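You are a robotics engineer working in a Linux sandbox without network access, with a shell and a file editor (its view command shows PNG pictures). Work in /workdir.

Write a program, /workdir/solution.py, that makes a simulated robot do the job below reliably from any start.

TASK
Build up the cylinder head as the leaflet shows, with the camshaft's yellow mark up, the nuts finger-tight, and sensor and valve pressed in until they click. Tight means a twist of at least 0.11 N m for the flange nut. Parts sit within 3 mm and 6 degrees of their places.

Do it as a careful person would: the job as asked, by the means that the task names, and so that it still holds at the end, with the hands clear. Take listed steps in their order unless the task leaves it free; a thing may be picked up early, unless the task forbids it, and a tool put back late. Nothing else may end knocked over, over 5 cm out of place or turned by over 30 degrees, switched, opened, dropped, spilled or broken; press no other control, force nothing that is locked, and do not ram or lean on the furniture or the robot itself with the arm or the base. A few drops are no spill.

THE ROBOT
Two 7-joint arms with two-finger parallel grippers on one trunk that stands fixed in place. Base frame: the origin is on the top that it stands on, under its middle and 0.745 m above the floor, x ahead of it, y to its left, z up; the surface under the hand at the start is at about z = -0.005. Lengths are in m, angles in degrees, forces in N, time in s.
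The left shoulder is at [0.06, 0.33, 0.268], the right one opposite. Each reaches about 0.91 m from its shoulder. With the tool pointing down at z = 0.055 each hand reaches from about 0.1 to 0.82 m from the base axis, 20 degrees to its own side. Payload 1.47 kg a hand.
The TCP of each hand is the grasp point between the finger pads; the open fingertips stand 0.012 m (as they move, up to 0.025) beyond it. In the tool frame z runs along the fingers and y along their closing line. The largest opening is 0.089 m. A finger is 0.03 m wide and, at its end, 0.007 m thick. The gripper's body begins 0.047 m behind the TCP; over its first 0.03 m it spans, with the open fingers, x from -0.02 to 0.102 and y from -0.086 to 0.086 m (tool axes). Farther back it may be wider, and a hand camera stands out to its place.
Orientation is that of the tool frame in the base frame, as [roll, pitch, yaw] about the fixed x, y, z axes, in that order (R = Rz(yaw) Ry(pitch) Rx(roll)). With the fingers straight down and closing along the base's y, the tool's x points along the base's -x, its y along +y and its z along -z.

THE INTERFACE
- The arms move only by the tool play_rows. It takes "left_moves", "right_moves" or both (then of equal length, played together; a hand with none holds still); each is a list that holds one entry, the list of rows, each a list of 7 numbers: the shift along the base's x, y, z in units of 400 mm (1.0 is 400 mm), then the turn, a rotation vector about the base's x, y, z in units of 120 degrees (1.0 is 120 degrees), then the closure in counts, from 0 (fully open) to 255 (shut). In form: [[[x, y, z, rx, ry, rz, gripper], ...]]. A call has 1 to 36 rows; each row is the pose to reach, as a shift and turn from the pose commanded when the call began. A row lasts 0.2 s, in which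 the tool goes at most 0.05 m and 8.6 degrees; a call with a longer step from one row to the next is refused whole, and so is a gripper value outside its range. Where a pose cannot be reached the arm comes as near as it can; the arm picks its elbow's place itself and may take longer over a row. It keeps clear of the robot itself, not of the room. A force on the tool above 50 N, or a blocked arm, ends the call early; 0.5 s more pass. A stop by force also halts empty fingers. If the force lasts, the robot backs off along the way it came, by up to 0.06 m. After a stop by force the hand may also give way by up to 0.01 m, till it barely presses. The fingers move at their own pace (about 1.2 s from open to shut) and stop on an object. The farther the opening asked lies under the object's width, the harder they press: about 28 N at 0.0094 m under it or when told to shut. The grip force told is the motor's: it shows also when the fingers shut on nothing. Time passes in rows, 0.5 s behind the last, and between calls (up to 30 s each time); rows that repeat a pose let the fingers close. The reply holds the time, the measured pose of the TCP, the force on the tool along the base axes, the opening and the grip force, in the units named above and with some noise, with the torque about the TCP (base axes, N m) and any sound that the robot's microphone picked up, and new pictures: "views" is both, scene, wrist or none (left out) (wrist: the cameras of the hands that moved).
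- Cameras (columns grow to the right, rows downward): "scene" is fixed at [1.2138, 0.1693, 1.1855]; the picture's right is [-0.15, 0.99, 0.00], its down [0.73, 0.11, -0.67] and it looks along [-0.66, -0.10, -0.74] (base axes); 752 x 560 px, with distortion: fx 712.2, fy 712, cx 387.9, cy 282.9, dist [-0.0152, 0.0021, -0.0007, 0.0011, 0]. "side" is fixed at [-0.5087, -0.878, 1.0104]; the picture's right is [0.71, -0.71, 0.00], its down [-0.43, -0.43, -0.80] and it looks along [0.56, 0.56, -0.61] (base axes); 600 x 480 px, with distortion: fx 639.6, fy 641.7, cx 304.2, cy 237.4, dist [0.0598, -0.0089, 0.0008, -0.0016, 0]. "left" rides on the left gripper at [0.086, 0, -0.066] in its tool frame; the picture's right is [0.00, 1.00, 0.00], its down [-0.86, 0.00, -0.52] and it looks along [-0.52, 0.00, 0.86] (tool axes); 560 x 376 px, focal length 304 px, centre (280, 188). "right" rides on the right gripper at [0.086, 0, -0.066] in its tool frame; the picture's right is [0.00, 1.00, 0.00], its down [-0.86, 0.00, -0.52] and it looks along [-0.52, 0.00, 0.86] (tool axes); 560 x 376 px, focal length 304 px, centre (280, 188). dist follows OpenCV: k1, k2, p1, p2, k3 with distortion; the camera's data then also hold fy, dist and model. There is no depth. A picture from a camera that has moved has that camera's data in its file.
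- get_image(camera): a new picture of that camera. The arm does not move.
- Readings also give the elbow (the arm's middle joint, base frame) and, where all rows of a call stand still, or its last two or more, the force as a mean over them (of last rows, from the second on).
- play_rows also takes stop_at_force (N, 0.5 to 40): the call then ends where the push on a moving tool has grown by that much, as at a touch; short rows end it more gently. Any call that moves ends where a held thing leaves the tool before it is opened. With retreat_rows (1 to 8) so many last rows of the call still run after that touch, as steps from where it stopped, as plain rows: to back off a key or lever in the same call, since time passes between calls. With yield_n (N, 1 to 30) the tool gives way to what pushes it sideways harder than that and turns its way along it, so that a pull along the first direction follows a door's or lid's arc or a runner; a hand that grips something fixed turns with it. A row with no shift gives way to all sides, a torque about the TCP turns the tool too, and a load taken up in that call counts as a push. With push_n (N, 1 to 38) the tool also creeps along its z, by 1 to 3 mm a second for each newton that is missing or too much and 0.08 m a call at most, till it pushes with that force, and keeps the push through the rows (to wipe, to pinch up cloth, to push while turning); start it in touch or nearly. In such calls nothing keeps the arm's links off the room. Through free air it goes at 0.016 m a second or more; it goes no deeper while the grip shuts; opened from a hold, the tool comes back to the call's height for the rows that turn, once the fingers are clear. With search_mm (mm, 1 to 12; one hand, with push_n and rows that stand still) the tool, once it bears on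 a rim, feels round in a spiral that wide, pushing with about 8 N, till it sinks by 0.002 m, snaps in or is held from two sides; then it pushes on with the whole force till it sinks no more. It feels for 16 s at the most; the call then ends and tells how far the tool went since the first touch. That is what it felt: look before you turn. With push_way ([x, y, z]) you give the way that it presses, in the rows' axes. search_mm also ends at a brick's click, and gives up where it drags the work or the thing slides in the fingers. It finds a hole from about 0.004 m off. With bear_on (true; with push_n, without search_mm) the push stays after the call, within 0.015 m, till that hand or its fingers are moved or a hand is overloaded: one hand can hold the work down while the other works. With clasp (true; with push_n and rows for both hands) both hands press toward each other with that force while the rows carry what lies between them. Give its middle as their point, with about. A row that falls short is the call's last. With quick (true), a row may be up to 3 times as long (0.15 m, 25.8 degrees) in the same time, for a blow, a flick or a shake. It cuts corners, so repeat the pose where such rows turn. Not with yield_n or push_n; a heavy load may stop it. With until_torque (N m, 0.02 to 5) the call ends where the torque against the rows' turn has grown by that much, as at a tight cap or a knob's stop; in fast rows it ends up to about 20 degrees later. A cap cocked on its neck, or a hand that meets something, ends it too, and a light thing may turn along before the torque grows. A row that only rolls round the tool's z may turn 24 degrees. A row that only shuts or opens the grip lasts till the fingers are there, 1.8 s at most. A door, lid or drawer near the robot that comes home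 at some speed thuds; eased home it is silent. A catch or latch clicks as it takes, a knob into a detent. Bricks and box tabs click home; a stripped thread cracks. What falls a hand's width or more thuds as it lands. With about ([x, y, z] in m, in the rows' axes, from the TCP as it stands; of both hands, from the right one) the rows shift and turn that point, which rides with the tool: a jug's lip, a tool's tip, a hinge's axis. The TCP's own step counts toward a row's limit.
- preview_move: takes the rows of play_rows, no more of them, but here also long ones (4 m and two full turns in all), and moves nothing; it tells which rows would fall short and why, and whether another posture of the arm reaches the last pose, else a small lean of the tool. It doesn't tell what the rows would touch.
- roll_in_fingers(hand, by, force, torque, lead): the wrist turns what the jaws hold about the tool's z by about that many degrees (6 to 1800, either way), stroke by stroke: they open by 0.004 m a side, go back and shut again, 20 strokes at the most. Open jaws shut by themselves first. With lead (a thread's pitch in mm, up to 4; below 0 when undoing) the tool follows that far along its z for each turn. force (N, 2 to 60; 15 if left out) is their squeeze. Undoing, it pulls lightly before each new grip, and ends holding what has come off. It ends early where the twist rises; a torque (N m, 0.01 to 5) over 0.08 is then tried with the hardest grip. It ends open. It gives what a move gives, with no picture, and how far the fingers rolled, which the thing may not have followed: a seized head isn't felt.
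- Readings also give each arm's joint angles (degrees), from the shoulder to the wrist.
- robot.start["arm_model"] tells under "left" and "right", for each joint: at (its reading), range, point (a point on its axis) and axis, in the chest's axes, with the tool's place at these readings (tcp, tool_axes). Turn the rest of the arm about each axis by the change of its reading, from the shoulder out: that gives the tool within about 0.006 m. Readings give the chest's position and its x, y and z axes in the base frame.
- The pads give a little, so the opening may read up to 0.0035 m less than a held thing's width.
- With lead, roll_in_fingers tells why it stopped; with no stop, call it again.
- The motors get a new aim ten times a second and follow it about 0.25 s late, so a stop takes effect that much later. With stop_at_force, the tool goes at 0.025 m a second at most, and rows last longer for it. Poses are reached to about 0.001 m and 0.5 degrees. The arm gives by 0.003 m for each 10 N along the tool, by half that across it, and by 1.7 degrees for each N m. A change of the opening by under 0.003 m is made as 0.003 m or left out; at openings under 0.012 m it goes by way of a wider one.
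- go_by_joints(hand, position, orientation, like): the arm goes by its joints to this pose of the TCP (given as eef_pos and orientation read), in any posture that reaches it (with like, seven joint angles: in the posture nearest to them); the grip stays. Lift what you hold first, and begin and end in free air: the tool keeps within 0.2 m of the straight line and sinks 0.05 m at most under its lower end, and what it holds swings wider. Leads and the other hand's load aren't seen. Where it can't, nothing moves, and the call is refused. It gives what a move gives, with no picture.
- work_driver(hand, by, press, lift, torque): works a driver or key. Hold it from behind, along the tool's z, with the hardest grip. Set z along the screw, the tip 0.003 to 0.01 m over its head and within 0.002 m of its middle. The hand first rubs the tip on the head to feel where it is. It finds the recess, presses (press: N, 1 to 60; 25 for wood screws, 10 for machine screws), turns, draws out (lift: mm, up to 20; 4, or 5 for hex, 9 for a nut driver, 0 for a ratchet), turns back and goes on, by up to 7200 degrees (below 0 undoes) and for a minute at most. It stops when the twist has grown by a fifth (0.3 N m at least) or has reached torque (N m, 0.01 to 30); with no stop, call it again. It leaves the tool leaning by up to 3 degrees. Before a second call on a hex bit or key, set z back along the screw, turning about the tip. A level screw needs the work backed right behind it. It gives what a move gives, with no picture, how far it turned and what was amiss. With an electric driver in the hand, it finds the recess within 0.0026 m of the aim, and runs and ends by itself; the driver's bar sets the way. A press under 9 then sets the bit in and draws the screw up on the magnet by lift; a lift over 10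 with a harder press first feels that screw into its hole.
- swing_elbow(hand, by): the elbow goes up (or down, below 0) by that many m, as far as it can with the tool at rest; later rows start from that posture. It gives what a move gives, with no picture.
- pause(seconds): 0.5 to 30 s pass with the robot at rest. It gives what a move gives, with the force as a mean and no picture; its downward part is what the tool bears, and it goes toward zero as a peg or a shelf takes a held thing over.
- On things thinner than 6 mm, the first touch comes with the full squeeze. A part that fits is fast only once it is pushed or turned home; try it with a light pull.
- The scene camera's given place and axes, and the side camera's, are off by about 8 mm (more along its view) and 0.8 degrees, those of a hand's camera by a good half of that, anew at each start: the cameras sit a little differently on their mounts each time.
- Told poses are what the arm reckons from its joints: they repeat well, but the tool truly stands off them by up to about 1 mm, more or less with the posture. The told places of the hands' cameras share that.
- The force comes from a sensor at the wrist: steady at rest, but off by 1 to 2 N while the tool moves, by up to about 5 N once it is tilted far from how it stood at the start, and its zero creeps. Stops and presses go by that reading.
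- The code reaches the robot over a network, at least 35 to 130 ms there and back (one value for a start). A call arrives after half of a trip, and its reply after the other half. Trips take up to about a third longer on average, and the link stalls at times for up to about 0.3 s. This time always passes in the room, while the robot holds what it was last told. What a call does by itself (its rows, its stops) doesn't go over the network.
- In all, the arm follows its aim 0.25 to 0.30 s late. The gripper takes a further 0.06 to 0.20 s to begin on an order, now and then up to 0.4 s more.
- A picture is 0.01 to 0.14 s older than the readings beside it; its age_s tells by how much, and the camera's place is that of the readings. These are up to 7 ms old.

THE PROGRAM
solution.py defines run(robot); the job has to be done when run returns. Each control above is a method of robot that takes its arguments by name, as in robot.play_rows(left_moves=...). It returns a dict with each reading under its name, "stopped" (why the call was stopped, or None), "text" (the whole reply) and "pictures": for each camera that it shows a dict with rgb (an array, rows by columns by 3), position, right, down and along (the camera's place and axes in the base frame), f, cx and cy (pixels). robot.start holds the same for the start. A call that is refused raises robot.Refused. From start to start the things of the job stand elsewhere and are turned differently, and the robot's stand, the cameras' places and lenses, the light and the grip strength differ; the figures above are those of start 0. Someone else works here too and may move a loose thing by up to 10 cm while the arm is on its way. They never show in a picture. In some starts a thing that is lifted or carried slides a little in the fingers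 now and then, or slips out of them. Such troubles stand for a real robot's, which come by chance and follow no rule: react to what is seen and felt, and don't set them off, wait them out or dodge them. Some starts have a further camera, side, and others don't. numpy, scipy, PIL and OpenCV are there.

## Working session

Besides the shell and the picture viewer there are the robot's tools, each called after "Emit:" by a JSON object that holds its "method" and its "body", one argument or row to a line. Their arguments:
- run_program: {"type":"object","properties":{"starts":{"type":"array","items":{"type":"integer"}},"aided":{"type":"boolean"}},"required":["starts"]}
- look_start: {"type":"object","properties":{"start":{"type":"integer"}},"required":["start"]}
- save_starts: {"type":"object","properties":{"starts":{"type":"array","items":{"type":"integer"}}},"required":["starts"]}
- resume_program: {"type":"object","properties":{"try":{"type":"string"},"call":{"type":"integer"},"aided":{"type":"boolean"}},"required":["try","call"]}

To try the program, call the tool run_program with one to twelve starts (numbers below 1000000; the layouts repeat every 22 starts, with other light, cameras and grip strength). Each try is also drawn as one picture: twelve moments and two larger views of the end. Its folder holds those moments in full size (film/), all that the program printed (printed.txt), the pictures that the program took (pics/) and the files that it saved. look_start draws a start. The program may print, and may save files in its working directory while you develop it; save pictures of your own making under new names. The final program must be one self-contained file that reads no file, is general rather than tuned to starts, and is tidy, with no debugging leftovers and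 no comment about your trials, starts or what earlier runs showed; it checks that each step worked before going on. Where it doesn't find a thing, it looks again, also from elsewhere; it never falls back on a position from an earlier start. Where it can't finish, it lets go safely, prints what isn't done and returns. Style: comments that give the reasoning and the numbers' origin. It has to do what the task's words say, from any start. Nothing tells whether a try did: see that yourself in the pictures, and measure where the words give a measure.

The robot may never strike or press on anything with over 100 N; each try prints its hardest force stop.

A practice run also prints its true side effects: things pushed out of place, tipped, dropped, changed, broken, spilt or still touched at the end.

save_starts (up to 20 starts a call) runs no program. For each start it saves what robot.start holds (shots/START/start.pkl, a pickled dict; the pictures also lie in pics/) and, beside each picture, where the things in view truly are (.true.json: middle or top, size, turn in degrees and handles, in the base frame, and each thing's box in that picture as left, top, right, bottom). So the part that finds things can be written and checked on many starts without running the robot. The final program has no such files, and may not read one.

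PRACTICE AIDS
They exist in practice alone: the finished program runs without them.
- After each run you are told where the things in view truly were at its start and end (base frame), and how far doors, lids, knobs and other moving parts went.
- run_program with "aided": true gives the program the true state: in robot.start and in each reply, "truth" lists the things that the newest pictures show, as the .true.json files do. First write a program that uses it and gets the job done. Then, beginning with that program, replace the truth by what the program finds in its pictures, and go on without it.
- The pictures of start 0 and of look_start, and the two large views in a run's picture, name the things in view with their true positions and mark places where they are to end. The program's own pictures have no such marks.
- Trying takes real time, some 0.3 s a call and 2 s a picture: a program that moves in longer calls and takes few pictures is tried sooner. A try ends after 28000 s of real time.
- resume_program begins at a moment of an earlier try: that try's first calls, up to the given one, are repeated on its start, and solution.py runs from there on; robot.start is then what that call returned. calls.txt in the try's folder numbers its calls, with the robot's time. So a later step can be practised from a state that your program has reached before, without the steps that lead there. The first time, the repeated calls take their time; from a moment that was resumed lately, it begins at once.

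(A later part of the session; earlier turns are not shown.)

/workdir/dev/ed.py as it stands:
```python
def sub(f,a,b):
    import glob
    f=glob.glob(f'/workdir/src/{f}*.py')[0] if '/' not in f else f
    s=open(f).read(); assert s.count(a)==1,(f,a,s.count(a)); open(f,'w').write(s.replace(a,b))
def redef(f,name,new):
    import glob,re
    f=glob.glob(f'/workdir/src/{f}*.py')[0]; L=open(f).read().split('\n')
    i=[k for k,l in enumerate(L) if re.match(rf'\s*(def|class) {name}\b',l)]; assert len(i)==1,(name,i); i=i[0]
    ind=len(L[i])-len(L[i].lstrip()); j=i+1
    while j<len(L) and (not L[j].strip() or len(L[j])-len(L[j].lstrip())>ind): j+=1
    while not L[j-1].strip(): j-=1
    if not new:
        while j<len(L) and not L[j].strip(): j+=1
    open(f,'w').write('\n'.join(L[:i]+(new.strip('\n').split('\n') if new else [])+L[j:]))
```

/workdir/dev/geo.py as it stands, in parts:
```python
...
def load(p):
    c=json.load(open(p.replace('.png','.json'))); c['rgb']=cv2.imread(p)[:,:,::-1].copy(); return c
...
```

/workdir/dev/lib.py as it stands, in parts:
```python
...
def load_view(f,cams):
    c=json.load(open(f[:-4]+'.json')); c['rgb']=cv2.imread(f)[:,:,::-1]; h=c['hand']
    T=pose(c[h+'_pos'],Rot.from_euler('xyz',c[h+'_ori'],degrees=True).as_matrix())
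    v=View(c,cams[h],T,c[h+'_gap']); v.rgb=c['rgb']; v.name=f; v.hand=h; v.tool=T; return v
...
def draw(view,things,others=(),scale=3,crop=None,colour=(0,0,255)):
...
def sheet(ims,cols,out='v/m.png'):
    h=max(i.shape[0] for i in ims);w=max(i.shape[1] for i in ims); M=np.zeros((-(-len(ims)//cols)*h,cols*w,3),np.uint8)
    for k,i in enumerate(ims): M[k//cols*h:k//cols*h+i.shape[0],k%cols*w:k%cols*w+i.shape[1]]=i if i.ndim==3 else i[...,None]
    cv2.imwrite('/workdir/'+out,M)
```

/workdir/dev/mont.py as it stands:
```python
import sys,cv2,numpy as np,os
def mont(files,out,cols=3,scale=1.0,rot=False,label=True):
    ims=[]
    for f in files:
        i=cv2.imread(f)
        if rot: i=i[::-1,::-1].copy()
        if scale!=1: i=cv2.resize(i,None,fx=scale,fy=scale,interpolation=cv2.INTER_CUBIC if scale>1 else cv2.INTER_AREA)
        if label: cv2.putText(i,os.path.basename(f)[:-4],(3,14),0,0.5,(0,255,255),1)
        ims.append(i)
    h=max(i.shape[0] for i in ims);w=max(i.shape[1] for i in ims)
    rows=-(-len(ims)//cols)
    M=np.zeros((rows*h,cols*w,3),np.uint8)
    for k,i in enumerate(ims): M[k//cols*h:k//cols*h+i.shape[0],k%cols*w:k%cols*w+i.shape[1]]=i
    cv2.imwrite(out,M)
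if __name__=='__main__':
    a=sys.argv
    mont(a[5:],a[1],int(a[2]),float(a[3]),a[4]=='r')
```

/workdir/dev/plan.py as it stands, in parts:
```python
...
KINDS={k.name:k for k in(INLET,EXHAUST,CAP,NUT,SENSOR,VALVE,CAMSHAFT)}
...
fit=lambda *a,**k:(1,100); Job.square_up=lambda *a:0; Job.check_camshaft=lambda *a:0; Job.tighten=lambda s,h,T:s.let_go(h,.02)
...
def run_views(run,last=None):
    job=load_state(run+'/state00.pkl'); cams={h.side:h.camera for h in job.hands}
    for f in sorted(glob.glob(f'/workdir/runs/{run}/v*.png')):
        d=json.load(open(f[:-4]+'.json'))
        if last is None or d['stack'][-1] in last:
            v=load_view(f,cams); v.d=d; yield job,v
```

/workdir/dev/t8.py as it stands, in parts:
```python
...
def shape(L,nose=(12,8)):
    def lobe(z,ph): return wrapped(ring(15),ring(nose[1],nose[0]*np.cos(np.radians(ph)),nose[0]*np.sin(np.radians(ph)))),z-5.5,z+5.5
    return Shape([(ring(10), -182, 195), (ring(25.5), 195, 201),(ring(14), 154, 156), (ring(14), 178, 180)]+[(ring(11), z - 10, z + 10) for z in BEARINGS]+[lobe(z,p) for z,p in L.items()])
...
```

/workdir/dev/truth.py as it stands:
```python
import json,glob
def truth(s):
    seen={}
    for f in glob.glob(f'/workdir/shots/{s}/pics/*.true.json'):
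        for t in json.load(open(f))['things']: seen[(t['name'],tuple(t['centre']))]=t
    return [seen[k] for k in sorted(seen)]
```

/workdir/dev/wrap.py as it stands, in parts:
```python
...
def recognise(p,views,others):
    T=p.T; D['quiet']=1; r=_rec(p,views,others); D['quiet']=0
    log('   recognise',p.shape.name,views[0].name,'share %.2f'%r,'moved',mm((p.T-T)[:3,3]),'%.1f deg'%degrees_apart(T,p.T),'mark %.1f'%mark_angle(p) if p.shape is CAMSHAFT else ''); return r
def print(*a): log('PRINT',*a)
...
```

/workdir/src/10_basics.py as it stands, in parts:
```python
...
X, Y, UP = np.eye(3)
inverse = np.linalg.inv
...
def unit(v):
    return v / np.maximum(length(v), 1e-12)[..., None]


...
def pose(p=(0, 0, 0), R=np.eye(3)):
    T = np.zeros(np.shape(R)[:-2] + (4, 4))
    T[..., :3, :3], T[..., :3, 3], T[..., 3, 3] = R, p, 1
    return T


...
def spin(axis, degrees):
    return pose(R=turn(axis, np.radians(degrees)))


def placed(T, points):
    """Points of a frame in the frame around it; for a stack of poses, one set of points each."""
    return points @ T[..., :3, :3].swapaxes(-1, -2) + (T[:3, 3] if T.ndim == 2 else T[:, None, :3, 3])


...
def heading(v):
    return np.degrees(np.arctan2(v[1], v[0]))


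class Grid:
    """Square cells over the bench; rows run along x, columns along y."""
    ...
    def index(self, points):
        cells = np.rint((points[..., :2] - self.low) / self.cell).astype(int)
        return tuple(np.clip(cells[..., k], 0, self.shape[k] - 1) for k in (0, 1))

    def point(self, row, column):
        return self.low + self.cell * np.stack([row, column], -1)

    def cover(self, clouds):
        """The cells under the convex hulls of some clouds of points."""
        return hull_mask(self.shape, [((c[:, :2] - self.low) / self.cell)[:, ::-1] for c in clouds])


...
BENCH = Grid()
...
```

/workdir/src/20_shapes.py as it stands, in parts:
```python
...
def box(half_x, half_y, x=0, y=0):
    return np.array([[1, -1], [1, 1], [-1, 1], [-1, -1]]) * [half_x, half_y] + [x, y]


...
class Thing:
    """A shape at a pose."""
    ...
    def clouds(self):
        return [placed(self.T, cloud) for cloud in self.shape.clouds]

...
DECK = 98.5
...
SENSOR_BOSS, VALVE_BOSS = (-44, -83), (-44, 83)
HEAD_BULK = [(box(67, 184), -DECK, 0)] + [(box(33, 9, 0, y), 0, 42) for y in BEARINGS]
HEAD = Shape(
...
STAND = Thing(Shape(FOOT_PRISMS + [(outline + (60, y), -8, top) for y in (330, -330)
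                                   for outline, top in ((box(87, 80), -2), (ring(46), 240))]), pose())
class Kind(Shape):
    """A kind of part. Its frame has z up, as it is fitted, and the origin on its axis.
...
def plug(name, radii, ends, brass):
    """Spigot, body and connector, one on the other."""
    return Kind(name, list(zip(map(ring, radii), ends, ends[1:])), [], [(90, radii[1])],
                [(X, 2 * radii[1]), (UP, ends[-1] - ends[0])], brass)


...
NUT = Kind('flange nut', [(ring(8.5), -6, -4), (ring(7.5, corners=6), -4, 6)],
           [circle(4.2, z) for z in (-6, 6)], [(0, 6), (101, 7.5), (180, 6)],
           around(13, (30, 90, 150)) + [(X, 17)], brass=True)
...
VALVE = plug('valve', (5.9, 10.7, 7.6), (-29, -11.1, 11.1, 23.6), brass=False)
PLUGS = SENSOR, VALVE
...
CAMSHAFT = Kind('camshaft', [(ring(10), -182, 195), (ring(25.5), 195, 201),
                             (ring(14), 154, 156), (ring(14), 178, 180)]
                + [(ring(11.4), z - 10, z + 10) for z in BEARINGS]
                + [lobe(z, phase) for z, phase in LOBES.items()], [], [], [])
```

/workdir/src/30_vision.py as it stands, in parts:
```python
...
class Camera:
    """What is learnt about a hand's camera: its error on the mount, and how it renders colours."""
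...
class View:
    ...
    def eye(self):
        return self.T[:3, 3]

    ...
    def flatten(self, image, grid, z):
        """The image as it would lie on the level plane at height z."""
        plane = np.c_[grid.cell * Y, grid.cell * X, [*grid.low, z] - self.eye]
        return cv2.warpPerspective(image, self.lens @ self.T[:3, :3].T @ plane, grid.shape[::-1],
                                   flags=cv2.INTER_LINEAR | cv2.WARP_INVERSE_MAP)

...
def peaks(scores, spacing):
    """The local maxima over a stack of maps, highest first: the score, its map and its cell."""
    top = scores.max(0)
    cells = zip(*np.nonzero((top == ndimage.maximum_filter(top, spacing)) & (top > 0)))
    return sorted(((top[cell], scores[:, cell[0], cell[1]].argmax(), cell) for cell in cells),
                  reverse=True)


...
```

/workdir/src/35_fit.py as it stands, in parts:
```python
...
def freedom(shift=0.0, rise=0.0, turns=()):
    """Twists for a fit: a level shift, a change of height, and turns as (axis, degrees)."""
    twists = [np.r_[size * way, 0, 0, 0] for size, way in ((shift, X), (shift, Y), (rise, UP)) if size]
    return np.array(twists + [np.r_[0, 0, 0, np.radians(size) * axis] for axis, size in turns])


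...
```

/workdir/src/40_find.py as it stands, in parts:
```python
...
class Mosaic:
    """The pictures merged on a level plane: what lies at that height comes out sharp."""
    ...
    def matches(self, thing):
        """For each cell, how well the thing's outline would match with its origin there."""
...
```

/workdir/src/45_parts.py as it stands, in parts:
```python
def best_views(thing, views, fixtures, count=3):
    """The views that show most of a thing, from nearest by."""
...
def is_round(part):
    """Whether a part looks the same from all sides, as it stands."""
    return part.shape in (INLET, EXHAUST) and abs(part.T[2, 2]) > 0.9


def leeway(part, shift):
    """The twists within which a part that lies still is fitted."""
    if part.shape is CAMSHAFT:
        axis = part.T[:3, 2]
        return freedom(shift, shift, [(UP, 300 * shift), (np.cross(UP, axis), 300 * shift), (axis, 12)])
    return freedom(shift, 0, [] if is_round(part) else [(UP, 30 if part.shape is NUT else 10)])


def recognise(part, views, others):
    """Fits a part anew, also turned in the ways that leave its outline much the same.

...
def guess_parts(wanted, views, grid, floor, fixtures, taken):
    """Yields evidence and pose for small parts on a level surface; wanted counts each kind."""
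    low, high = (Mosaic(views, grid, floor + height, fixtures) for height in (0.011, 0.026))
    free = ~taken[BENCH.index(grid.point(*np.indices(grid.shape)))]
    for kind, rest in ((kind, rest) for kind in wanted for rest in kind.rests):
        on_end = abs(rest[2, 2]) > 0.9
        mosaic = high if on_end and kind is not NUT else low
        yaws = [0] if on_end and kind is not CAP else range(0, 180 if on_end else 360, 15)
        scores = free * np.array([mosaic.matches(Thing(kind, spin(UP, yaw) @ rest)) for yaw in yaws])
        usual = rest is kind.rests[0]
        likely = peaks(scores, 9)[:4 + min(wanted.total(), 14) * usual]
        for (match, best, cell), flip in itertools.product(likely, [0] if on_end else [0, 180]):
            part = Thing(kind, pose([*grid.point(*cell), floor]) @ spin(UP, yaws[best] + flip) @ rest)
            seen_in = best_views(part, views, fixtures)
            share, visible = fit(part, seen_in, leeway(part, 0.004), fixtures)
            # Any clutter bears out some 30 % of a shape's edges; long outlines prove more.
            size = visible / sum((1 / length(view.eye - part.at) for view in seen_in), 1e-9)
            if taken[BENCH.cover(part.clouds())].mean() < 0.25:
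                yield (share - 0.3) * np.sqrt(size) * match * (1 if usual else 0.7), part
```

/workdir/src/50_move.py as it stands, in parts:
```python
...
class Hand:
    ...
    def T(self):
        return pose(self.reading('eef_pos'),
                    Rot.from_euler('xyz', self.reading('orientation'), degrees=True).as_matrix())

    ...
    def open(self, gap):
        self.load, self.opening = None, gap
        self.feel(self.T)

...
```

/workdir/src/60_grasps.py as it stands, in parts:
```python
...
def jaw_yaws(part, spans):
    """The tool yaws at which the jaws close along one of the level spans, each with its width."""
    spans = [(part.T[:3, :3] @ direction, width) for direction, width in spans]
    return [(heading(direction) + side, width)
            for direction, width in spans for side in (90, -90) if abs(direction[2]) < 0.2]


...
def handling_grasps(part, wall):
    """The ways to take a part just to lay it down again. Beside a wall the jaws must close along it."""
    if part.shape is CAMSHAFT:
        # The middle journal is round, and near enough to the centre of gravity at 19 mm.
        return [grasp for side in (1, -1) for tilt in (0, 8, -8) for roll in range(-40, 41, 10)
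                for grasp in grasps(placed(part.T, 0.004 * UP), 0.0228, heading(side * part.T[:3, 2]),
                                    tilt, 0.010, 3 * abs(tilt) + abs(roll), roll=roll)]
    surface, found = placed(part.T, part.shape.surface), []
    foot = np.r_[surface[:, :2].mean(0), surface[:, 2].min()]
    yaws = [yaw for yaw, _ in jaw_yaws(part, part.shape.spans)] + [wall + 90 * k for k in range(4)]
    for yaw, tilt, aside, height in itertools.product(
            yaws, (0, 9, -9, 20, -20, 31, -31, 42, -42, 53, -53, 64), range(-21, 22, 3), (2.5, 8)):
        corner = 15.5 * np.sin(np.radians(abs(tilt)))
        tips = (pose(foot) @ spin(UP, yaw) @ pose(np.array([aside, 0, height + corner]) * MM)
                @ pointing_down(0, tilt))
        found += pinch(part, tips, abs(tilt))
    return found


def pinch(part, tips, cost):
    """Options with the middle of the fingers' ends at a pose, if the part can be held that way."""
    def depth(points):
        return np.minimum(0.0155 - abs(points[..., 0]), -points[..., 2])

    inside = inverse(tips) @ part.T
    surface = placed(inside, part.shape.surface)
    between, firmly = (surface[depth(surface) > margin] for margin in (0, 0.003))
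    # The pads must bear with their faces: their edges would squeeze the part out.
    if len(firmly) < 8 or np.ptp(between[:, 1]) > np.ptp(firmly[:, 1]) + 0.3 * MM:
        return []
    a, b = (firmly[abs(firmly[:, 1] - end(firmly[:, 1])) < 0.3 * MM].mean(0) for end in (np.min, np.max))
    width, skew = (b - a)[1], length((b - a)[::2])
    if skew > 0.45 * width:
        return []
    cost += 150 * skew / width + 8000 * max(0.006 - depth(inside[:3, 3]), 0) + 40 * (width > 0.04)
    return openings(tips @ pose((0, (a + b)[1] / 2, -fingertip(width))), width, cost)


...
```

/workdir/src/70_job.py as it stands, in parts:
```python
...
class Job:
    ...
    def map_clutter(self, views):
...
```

View /workdir/v/m.png

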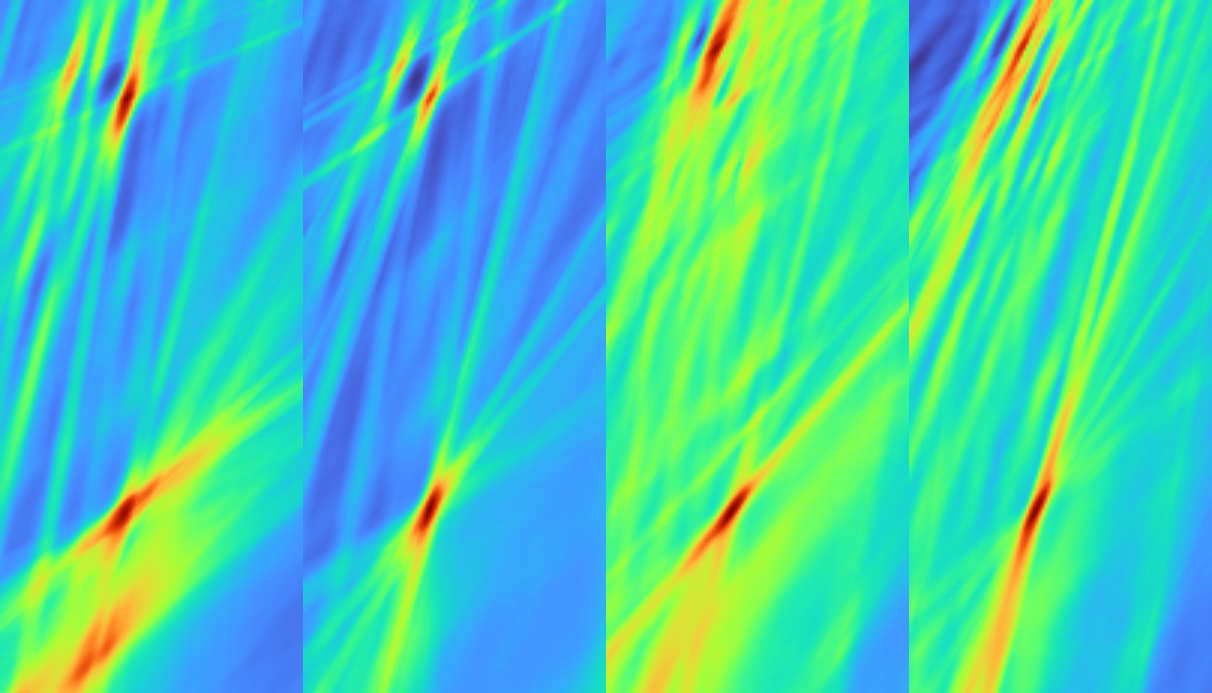

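```bash
cd /workdir && ls shots | tr '\n' ' '; python dev/mont.py v/m.png 3 1 n runs/025_start5/v01[0-9].png runs/025_start5/v02[01].png
```

```text
0 1 10 1000 11 12 123456 13 14 15 16 17 18 19 2 20 21 22 23 3 4 44 45 5 6 7 8 9 
```

View /workdir/v/m.png

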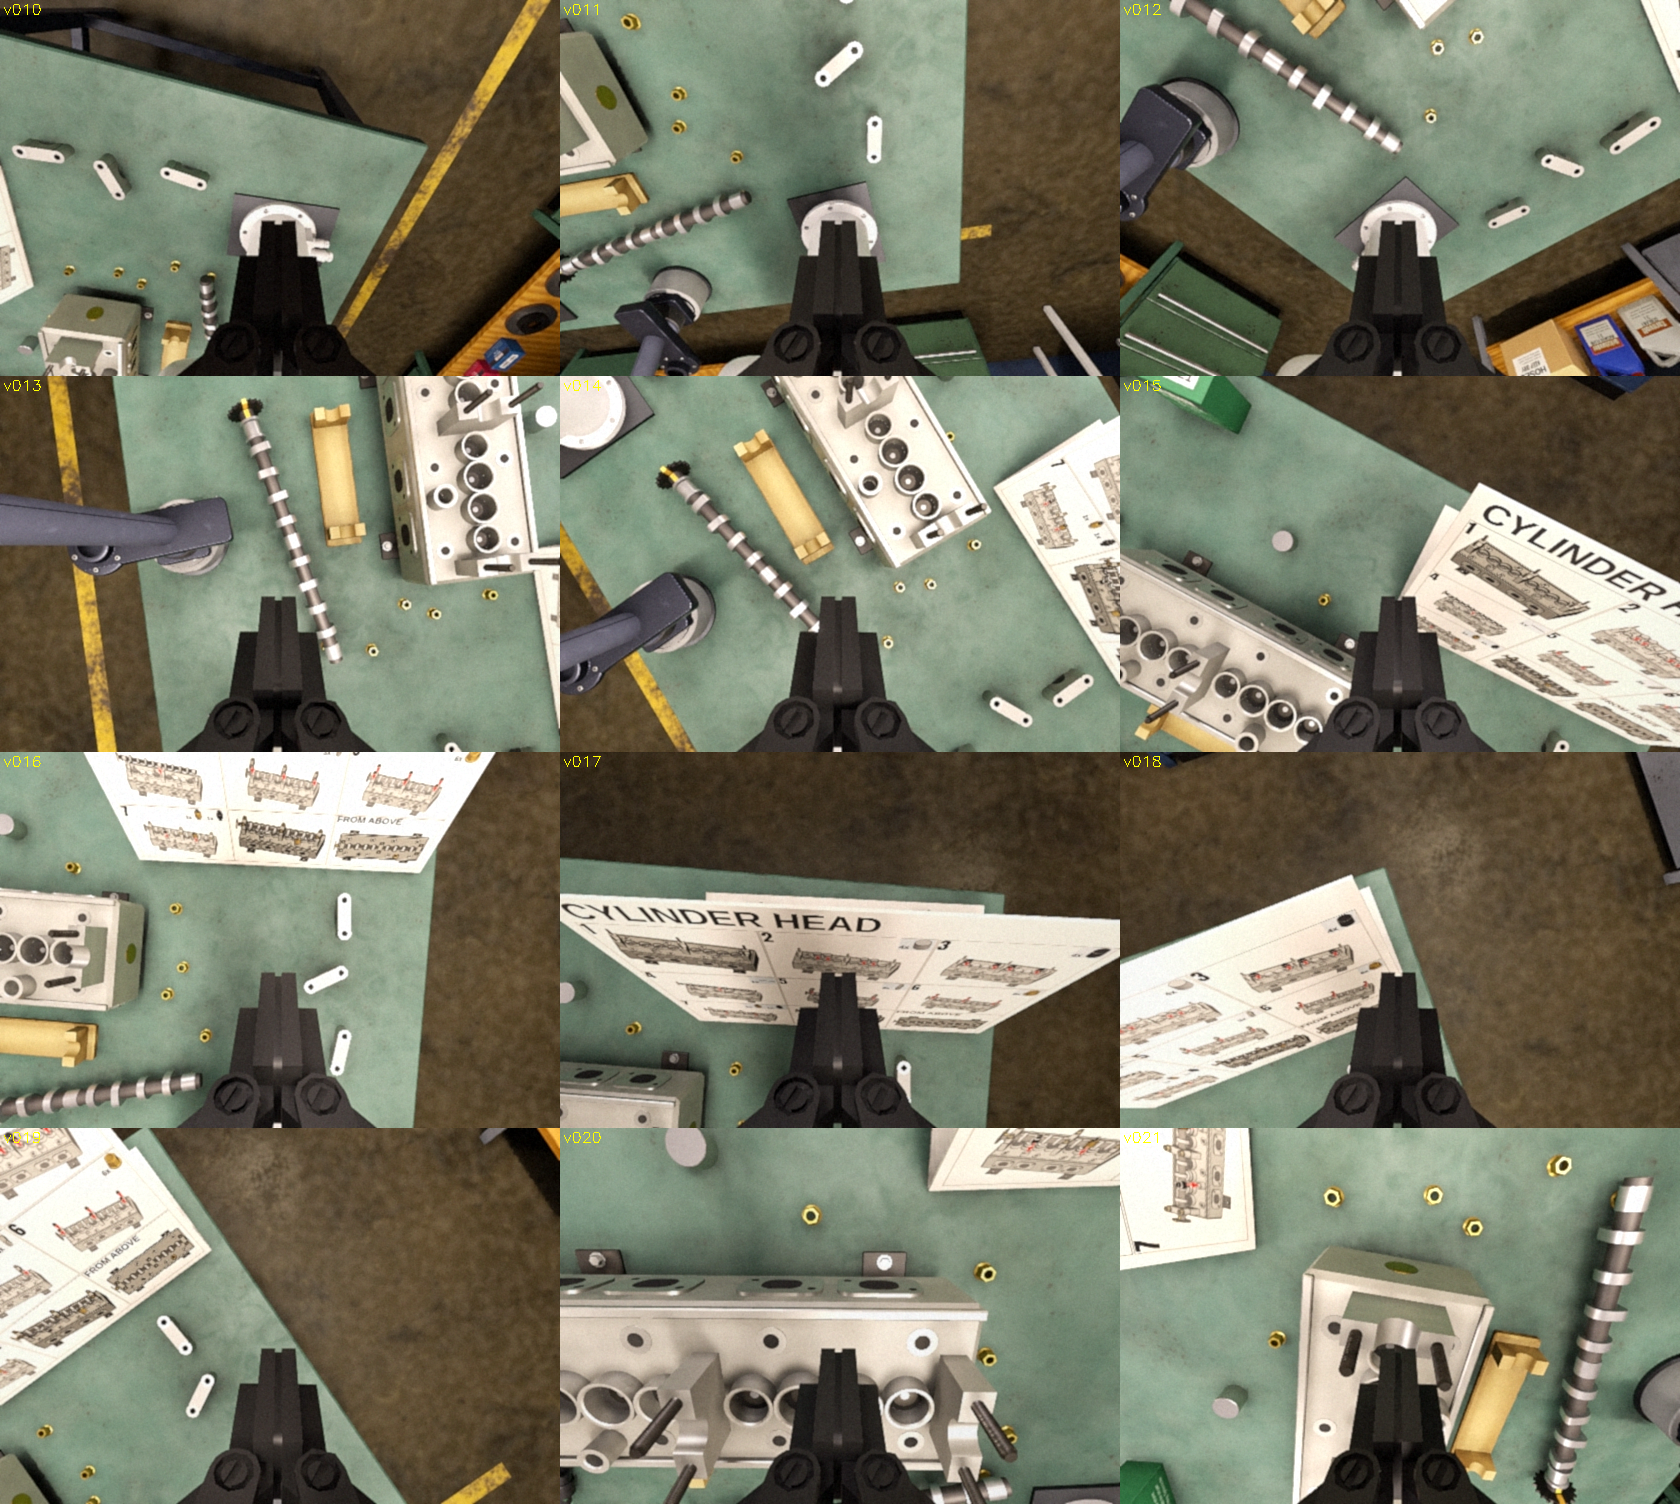

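```bash
cd /workdir && cat > /tmp/d3.py <<'EOF'
exec(open('dev/lib.py').read())
cams={h:Camera() for h in('left','right')}
for f,px in(('v012',[(115,250),(163,325),(355,320),(558,265)]),('v011',[(330,328),(405,320)]),('v010',[(435,375),(530,255)])):
    v=load_view(f'runs/025_start5/{f}.png',cams)
    for u in px:
        d=v.T[:3,:3]@inverse(v.lens)@[*u,1]; print(f,u,v.eye+d*(-.745-v.eye[2])/d[2],v.eye+d*(-.55-v.eye[2])/d[2])
EOF
timeout 100 python /tmp/d3.py
```

```text
v012 (115, 250) [-1.0479 -0.2563 -0.745 ] [-0.8201 -0.2286 -0.55  ]
v012 (163, 325) [-1.3937 -0.7728 -0.745 ] [-1.1073 -0.6575 -0.55  ]
v012 (355, 320) [-0.5362 -1.5595 -0.745 ] [-0.3952 -1.3109 -0.55  ]
v012 (558, 265) [ 0.4947 -1.9436 -0.745 ] [ 0.4609 -1.6298 -0.55  ]
v011 (330, 328) [-1.3439 -0.2603 -0.745 ] [-1.0511 -0.2868 -0.55  ]
v011 (405, 320) [-1.3835 -0.709  -0.745 ] [-1.084  -0.6594 -0.55  ]
v010 (435, 375) [-1.3384  1.3449 -0.745 ] [-1.0913  1.0054 -0.55  ]
v010 (530, 255) [-1.3339  0.1995 -0.745 ] [-1.0875  0.0541 -0.55  ]
```

```bash
cd /workdir && cat dev/s1.py | head -40; cat > /tmp/d3.py <<'EOF'
import sys
__name__='x'; sys.argv=['x','0','0']; exec(open('dev/plan.py').read())
for N in range(22):
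    st=pickle.load(open(f'dev/st/{N}.pkl','rb'))
    for n,T in st['loose']:
        L=inverse(st['head'])@T; P=placed(L,KINDS[n].surface)*1000
        d=np.minimum(68-abs(P[:,0]),185-abs(P[:,1])).max()
        if d>-6: print(N,n,(L[:2,3]*1000).round(),'under',round(d,1),'axis',round(heading(L[:,2] if abs(L[2,2])<.5 else L[:,0])))
ims=[];c=[]
for job,v in run_views('029_start12'):
    g=Grid((-.16,-.26),(.16,.26),.0008)
    e=placed(inverse(job.head.T),v.eye)
    if v.d['stack'][-1]=='survey':
        v.told=inverse(job.head.T)@v.told; im=v.flatten(np.uint8(255*(v.rgb[:,:,::-1]/255.)**.6),g,-.0885); c.append((v.name,e,im))
for n in(X,-X,Y,-Y):
    for name,e,im in sorted([x for x in c if (x[2][150:250,250:400]>0).mean()>.9],key=lambda x:-unit(x[1])@n)[:1]: print(name,e); ims.append(im[::-1,::-1])
sheet(ims,2)
EOF
timeout 200 python /tmp/d3.py
```

```text
import json
N=[0]
def keep(hand):
    v=hand.look(); c=hand.reply['pictures'][hand.side]; name=f'v{N[0]:02d}'; N[0]+=1
    cv2.imwrite(name+'.png',c['rgb'][:,:,::-1])
    d={k:np.asarray(x).tolist() for k,x in c.items() if k!='rgb'}; h=hand.side
    d.update({'hand':h,h+'_pos':hand.reply[h+'_eef_pos'],h+'_ori':hand.reply[h+'_orientation'],h+'_gap':hand.gap,h+'_J':hand.joints.tolist()})
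    json.dump(d,open(name+'.json','w')); return v
def run(robot):
    hands=[Hand(robot,'left'),Hand(robot,'right')]; hands[0].other,hands[1].other=hands[::-1]
    room=Room(0,np.full(BENCH.shape,.27))
    def park(h):
        h.travel(h.outstretched(70*h.arm.outward,.30),room); h.resting=h.joints
    def tour(h,poses):
        out=[]
        for k,T in enumerate(poses):
            try: h.travel(T,room); out.append(keep(h))
            except Failed as e: print(h.side,k,e)
        park(h); return out
    for h in hands: h.open(0); park(h)
    V=[]
    for h in hands:
        s=h.arm.outward; foot=h.arm.shoulder*[1,1,0]
        P=[looking_at(foot+turn(UP,np.radians(s*a))@X*.09,.47,s*a,0) for a in(80,15,-45)]
        P+=[looking_at((x,s*y,0),.46,heading((x,s*y,0)-foot),31) for x,y in((.12,.06),(.24,.08),(.58,.10),(.38,.33),(.62,.33),(.58,.56),(.34,.56))]
        V+=tour(h,P)
    head=find_head(V); m=calibrate(V,head,(.014,.005,.003)); print(head.at,heading(head.T[:,0]),len(m),np.median(m))
    learn_colours(V,head); tz=head.at[2]-DECK*MM
    Hh=cv2.resize(carve(V,Grid(cell=.004),head,tz),None,fx=2,fy=2,interpolation=cv2.INTER_NEAREST)
    Hh[:BENCH.index(np.array([.25,0]))[0]]=-1; Hh[BENCH.cover(head.clouds())]=-1
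    room=Room(tz,Hh,[head])
    for h in hands[::-1]:
        s=h.arm.outward
        P=[head.T@looking_at((x,s*y,z),d,s*a,t) for x,y,z,d,a,t in ((.06,.09,-.02,.22,0,10),(0,.17,-.02,.22,80,5),(-.06,.09,-.02,.22,-170,10),(0,.09,0,.2,-90,0),(0,.09,0,.2,-20,-15),(0,.09,0,.2,50,55))]
        V+=tour(h,P)
    m=calibrate(V,head,(.004,.002)); print(head.at,heading(head.T[:,0]),len(m),np.median(m),[h.camera.mount.round(4) for h in hands],hands[0].reply['time'])
    for h in hands:
        s=h.arm.outward
        for yaw in (-90,):
            T=head.T@pose((.05,s*.095,fingertip(0)+.006))@pointing_down(s*yaw)
3 inlet tappet [88. 57.] under -4.7 axis 2
6 valve [-82. 123.] under -3.0 axis 91
9 inlet tappet [-89.  53.] under -5.7 axis 2
13 bearing cap [  86. -217.] under -5.2 axis 133
13 bearing cap [ -14. -207.] under -1.3 axis 28
14 camshaft [-106.   10.] under -0.9 axis 83
14 flange nut [  17. -195.] under -1.2 axis -8
15 valve [81. 94.] under 0.0 axis 101
16 valve [-93.  90.] under -0.9 axis 9
17 bearing cap [  59. -203.] under -1.9 axis 162
/workdir/runs/029_start12/v030.png [0.1438 0.0374 0.1345]
/workdir/runs/029_start12/v013.png [-0.2687 -0.0426  0.3627]
/workdir/runs/029_start12/v000.png [-0.3019  0.6732  0.3087]
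/workdir/runs/029_start12/v010.png [-0.2371 -0.6441  0.3037]
```

View /workdir/v/m.png

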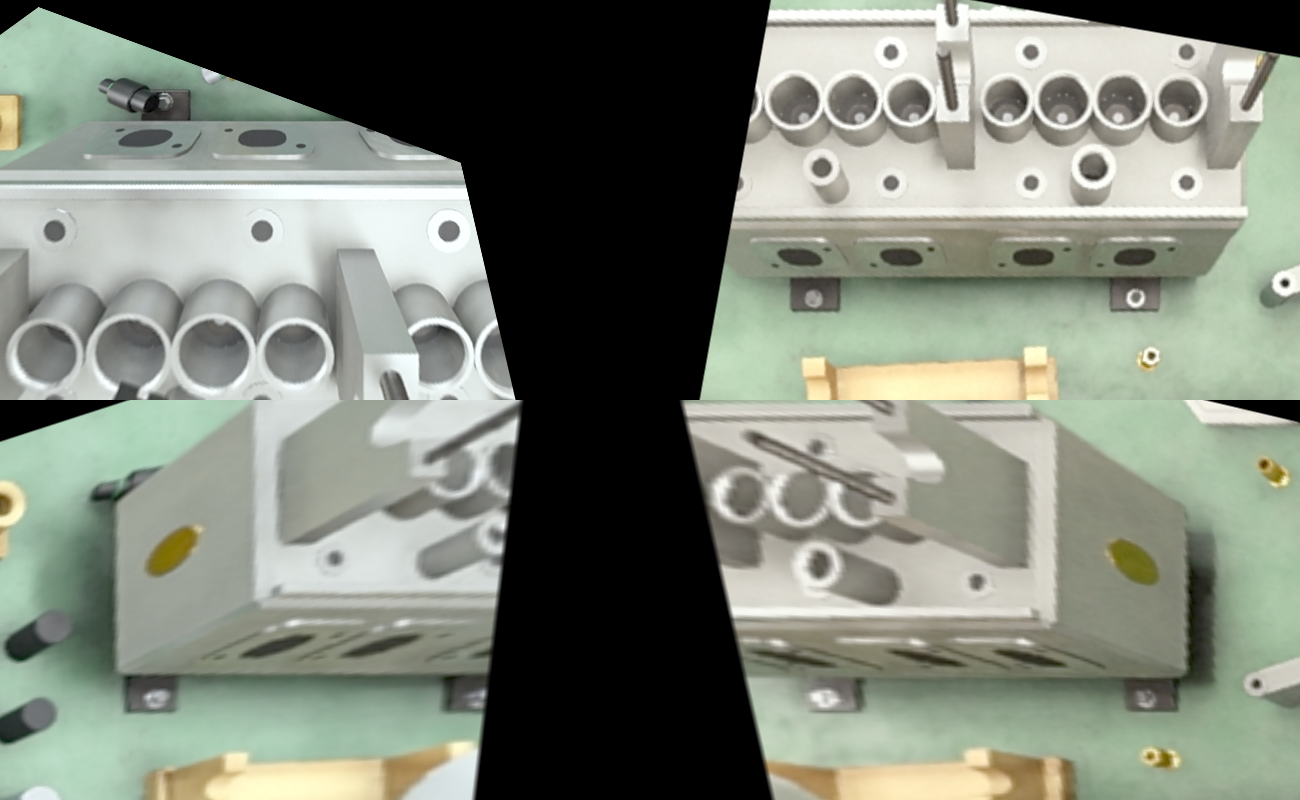

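```bash
cd /workdir && cat > /tmp/e.py <<'EOF'
exec(open('dev/ed.py').read())
sub('20','HEAD_BULK = [(box(67, 184), -DECK, 0)]','HEAD_BULK = [(box(69, 184), -75, 0)]')
sub('60','''    yaws = [yaw for yaw, _ in jaw_yaws(part, part.shape.spans)] + [wall + 90 * k for k in range(4)]
''','''    yaws = [wall + 15 * k for k in range(24)]
    yaws += [yaw for yaw, _ in jaw_yaws(part, part.shape.spans) if not is_round(part)]
''')
sub('60','range(-21, 22, 3), (2.5, 8))','range(-21, 22, 3), (2, 8))')
sub('60','for margin in (0, 0.003))','for margin in (0, 0.002))')
sub('60','if len(firmly) < 8 or','if len(firmly) < 6 or')
EOF
python /tmp/e.py; cat dev/state.py; cat > /tmp/d3.py <<'EOF'
import sys
__name__='x'; sys.argv=['x','0','0']; exec(open('dev/plan.py').read()); fit=real_fit
V=[]
for job,v in run_views('029_start12'):
    if v.d['stack'][0]=='begin': V.append(v)
job.loose=[]; job.map_clutter(V)
G=sorted(guess_parts(Counter({VALVE:14}),V,Grid((-.04,-.74),(.78,.78)),job.floor,[job.head,STAND],BENCH.cover(job.head.clouds())),key=lambda g:-g[0])
for e,p in G[:8]: print(round(e,2),(placed(inverse(job.head.T),p.at)*1000).round())
p=Thing(VALVE,job.head.T@pose((.084,.155,-.0985))@spin(UP,-20)@VALVE.rests[0]); B=best_views(p,V,[job.head,STAND]); print([v.name for v in B],recognise(p,B,[job.head]),placed(inverse(job.head.T),p.at))
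g=Grid((.3,-.1),(.6,.3)); M=Mosaic(V,g,job.floor+.011,[job.head,STAND]); print(M.matches(Thing(VALVE,pose(R=p.T[:3,:3])))[g.index(p.at)])
sheet([draw(v,[p],[job.head],4,50) for v in B]+[cv2.resize(np.uint8(x.clip(0,1)*255),None,fx=2.5,fy=2.5) for x in(M.solid,M.colour[...,0]/4+.6,np.hypot(*M.edges))],3)
EOF
timeout 200 python /tmp/d3.py
```

```text
# builds the after-survey state of each layout from stored pictures
exec(open('dev/lib.py').read()); exec(open('dev/mock.py').read())
import os
os.makedirs('dev/st',exist_ok=True)
for s in map(int,sys.argv[1:]):
    t=time.process_time()
    job=Job(Mock(s%100)); V,_=load_survey(s,{h.side:h.camera for h in job.hands})
    far=[v for v in V[:20]]; near=V[20:]
    job.overview=lambda hand:[v for v in far if v.hand==hand.side]
    job.round_the_head=lambda hand:[v for v in near if v.hand==hand.side]
    job.survey()
    st=dict(head=job.head.T,clutter=job.clutter,bench=job.bench,tall=job.tall,loose=[(p.shape.name,p.T) for p in job.loose],seats=[(p.shape.name,p.T) for p in job.seats],cams=[h.camera.__dict__ for h in job.hands])
    pickle.dump(st,open(f'dev/st/{s%100}.pkl','wb')); print(s,len(job.loose),{k.name:v for k,v in job.missing().items()},round(time.process_time()-t),flush=True)
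0.03 [ -76. -133.  -88.]
-0.06 [-198. -114.  -88.]
-0.13 [ -75. -136.  -88.]
-0.14 [-200.  -54.  -88.]
-0.14 [-208.   62.  -88.]
-0.15 [263. 512. -88.]
-0.17 [265. 507. -88.]
-0.17 [-200. -115.  -88.]
['/workdir/runs/029_start12/v030.png', '/workdir/runs/029_start12/v026.png', '/workdir/runs/029_start12/v015.png'] 0.31745251712638856 [ 0.0854  0.1598 -0.0878]
0.22155116
```

View /workdir/v/m.png

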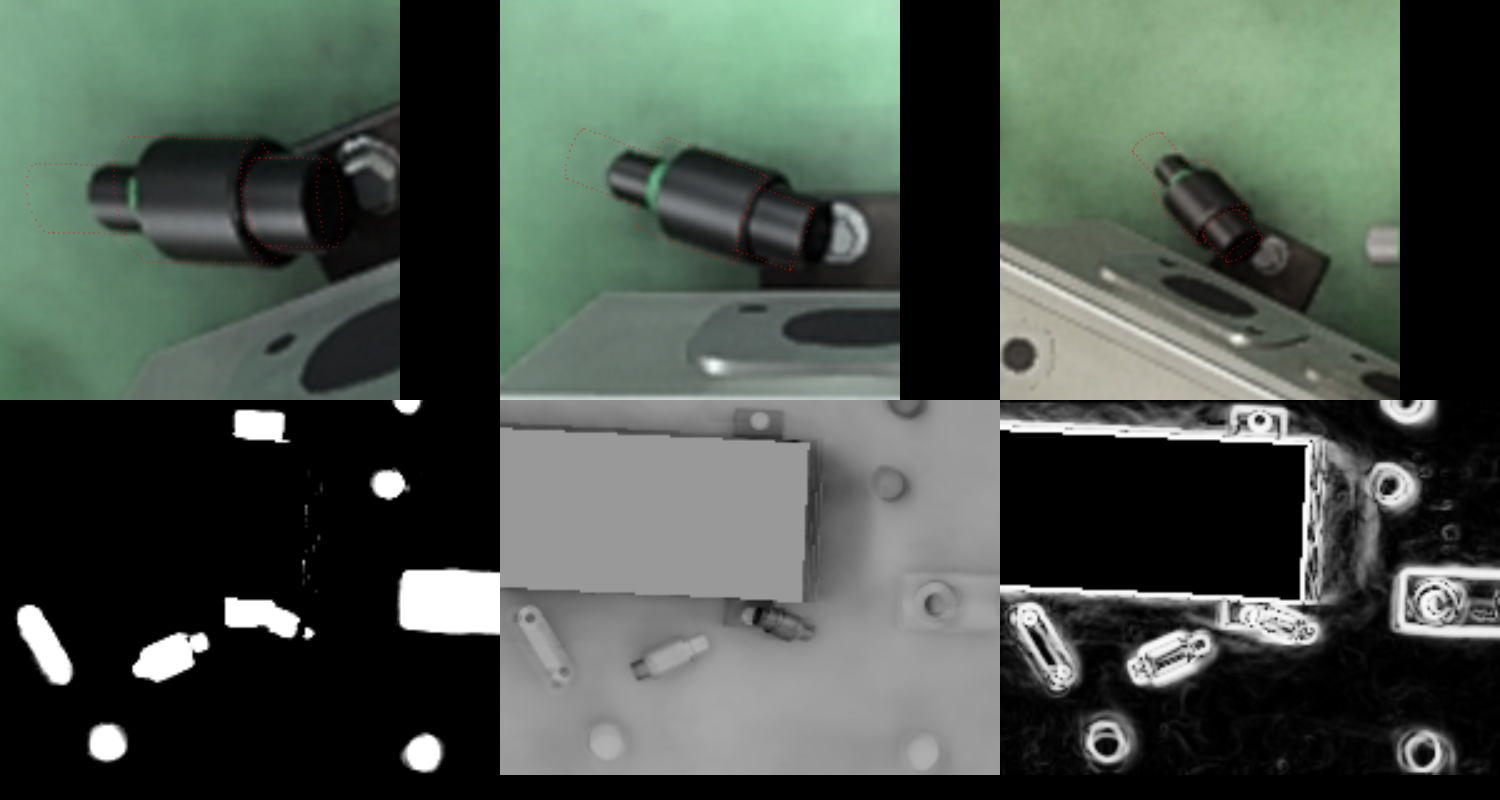

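```bash
cd /workdir && cat > /tmp/e.py <<'EOF'
exec(open('dev/ed.py').read())
sub('20','''    """Spigot, body and connector, one on the other."""
    return Kind(name, list(zip(map(ring, radii), ends, ends[1:])), [], [(90, radii[1])],
''','''    """Spigot, body and connector, one on the other. It lies level, or with one end on something."""
    return Kind(name, list(zip(map(ring, radii), ends, ends[1:])), [],
                [(90, radii[1]), (72, radii[1] + 4), (108, radii[1] + 4)],
''')
redef('45','leeway','''
def leeway(part, shift):
    """The twists within which a part that lies still is fitted."""
    axis, across = part.T[:3, 2], unit(np.cross(UP, part.T[:3, 2]))
    if part.shape is CAMSHAFT:
        return freedom(shift, shift, [(UP, 300 * shift), (across, 300 * shift), (axis, 12)])
    if part.shape in PLUGS and abs(axis[2]) > 0.05:
        return freedom(shift, shift, [(UP, 10), (across, 18)])
    return freedom(shift, 0, [] if is_round(part) else [(UP, 30 if part.shape is NUT else 10)])
''')
sub('45','likely = peaks(scores, 9)[:4 + min(wanted.total(), 14) * usual]','likely = peaks(scores, 9)[:18 if usual else 8 if wanted.total() < 4 else 4]')
EOF
python /tmp/e.py; cat > /tmp/d3.py <<'EOF'
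import sys
__name__='x'; sys.argv=['x','0','0']; exec(open('dev/plan.py').read()); fit=real_fit
V=[]
for job,v in run_views('029_start12'):
    if v.d['stack'][0]=='begin': V.append(v)
L=job.loose; job.loose=[]; job.map_clutter(V)
for tk in([job.head],[job.head]+L):
  G=sorted(guess_parts(Counter({VALVE:1}),V,Grid((-.04,-.74),(.78,.78)),job.floor,[job.head,STAND],BENCH.cover([c for t in tk for c in t.clouds()])),key=lambda g:-g[0])
  for e,p in G[:4]: print(round(e,2),(placed(inverse(job.head.T),p.at)*1000).round(),p.T[2,2])
p=G[0][1]; B=best_views(p,V,[job.head,STAND])
for v in B: print(recognise(p,[v],[job.head]),placed(inverse(job.head.T),p.at),p.T[2,2])
sheet([draw(v,[p],[job.head],4,50) for v in B],3)
EOF
timeout 200 python /tmp/d3.py
```

```text
0.07 [ 164. -413.  -83.] 0.3892790766035955
0.04 [ 165. -413.  -79.] -0.5174609311936499
0.03 [ -76. -133.  -88.] 2.2204460492503128e-16
-0.04 [104. -41. -78.] -0.024639914007802754
0.13 [ 85. 160. -88.] 2.2204460492503128e-16
0.07 [ 164. -413.  -83.] 0.3892790766035955
0.04 [ 165. -413.  -79.] -0.5174609311936499
0.04 [ 84. 155. -88.] 2.2204460492503128e-16
0.3324213029814597 [ 0.0858  0.1608 -0.0878] 2.2204460492503128e-16
0.4433294669876114 [ 0.0856  0.1591 -0.0878] 2.2204460492503128e-16
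0.3802266247468974 [ 0.0818  0.1501 -0.0878] -2.2204460492503126e-16
```

```bash
cd /workdir && cat > /tmp/d3.py <<'EOF'
import sys
__name__='x'; sys.argv=['x','0','0']; exec(open('dev/plan.py').read()); fit=real_fit
V=[]
for job,v in run_views('029_start12'):
    if v.d['stack'][0]=='begin': V.append(v)
g=Grid((-.04,-.74),(.78,.78)); M=Mosaic(V,g,job.floor+.011,[job.head,STAND])
taken=BENCH.cover([c for t in [job.head]+job.loose for c in t.clouds()])|~job.bench|(job.tall&(job.clutter>.045))
free = ~taken[BENCH.index(g.point(*np.indices(g.shape)))]
ims=[]
for rest in VALVE.rests[1:]:
    p=Thing(VALVE,job.head.T@pose((.084,.155,-.0985))@spin(UP,-20)@rest); B=best_views(p,V,[job.head,STAND]); print(fit(p,B,leeway(p,.004),[job.head]),placed(inverse(job.head.T),p.at),p.T[2,2],M.matches(Thing(VALVE,pose(R=p.T[:3,:3])))[g.index(p.at)])
    ims+=[draw(v,[p],[job.head],4,50) for v in B]
    S=free*np.array([M.matches(Thing(VALVE,spin(UP,y)@rest)) for y in range(0,360,15)])
    for m,b,c in peaks(S,9)[:14]: print('   ',round(m,2),b*15,(placed(inverse(job.head.T),np.r_[g.point(*c),0])*1000).round())
sheet(ims,3)
EOF
timeout 200 python /tmp/d3.py
```

```text
(np.float64(0.6474346012433588), np.float64(716.5796019420916)) [ 0.0846  0.1533 -0.0842] 0.3803528668291455 0.35291454
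    0.42 180 [-75. 122. -94.]
    0.41 180 [ -75. -134.  -94.]
    0.4 0 [ 76. 135. -94.]
    0.38 165 [  77. -133.  -94.]
    0.38 345 [ 83. 154. -94.]
    0.37 0 [  76. -121.  -94.]
    0.37 345 [ -76. -122.  -94.]
    0.36 270 [-239. -622.  -94.]
    0.36 345 [-74. 134. -94.]
    0.36 0 [ 154. -500.  -94.]
    0.36 0 [-192.   56.  -94.]
    0.35 180 [-240. -298.  -94.]
    0.35 90 [-368. -382.  -94.]
    0.34 0 [-271.  363.  -94.]
(np.float64(0.39791089133179564), np.float64(708.2545471936107)) [ 0.0839  0.1562 -0.0882] 0.20732559722806723 0.35431957
    0.42 180 [-75. 122. -94.]
    0.41 180 [ -75. -134.  -94.]
    0.4 0 [ 76. 135. -94.]
    0.38 165 [  77. -133.  -94.]
    0.38 345 [ 83. 154. -94.]
    0.37 0 [  76. -121.  -94.]
    0.37 345 [ -76. -122.  -94.]
    0.36 270 [-239. -622.  -94.]
    0.36 345 [-74. 134. -94.]
    0.36 0 [ 154. -500.  -94.]
    0.36 0 [-192.   56.  -94.]
    0.35 180 [-240. -298.  -94.]
    0.35 90 [-368. -382.  -94.]
    0.34 0 [-271.  363.  -94.]
```

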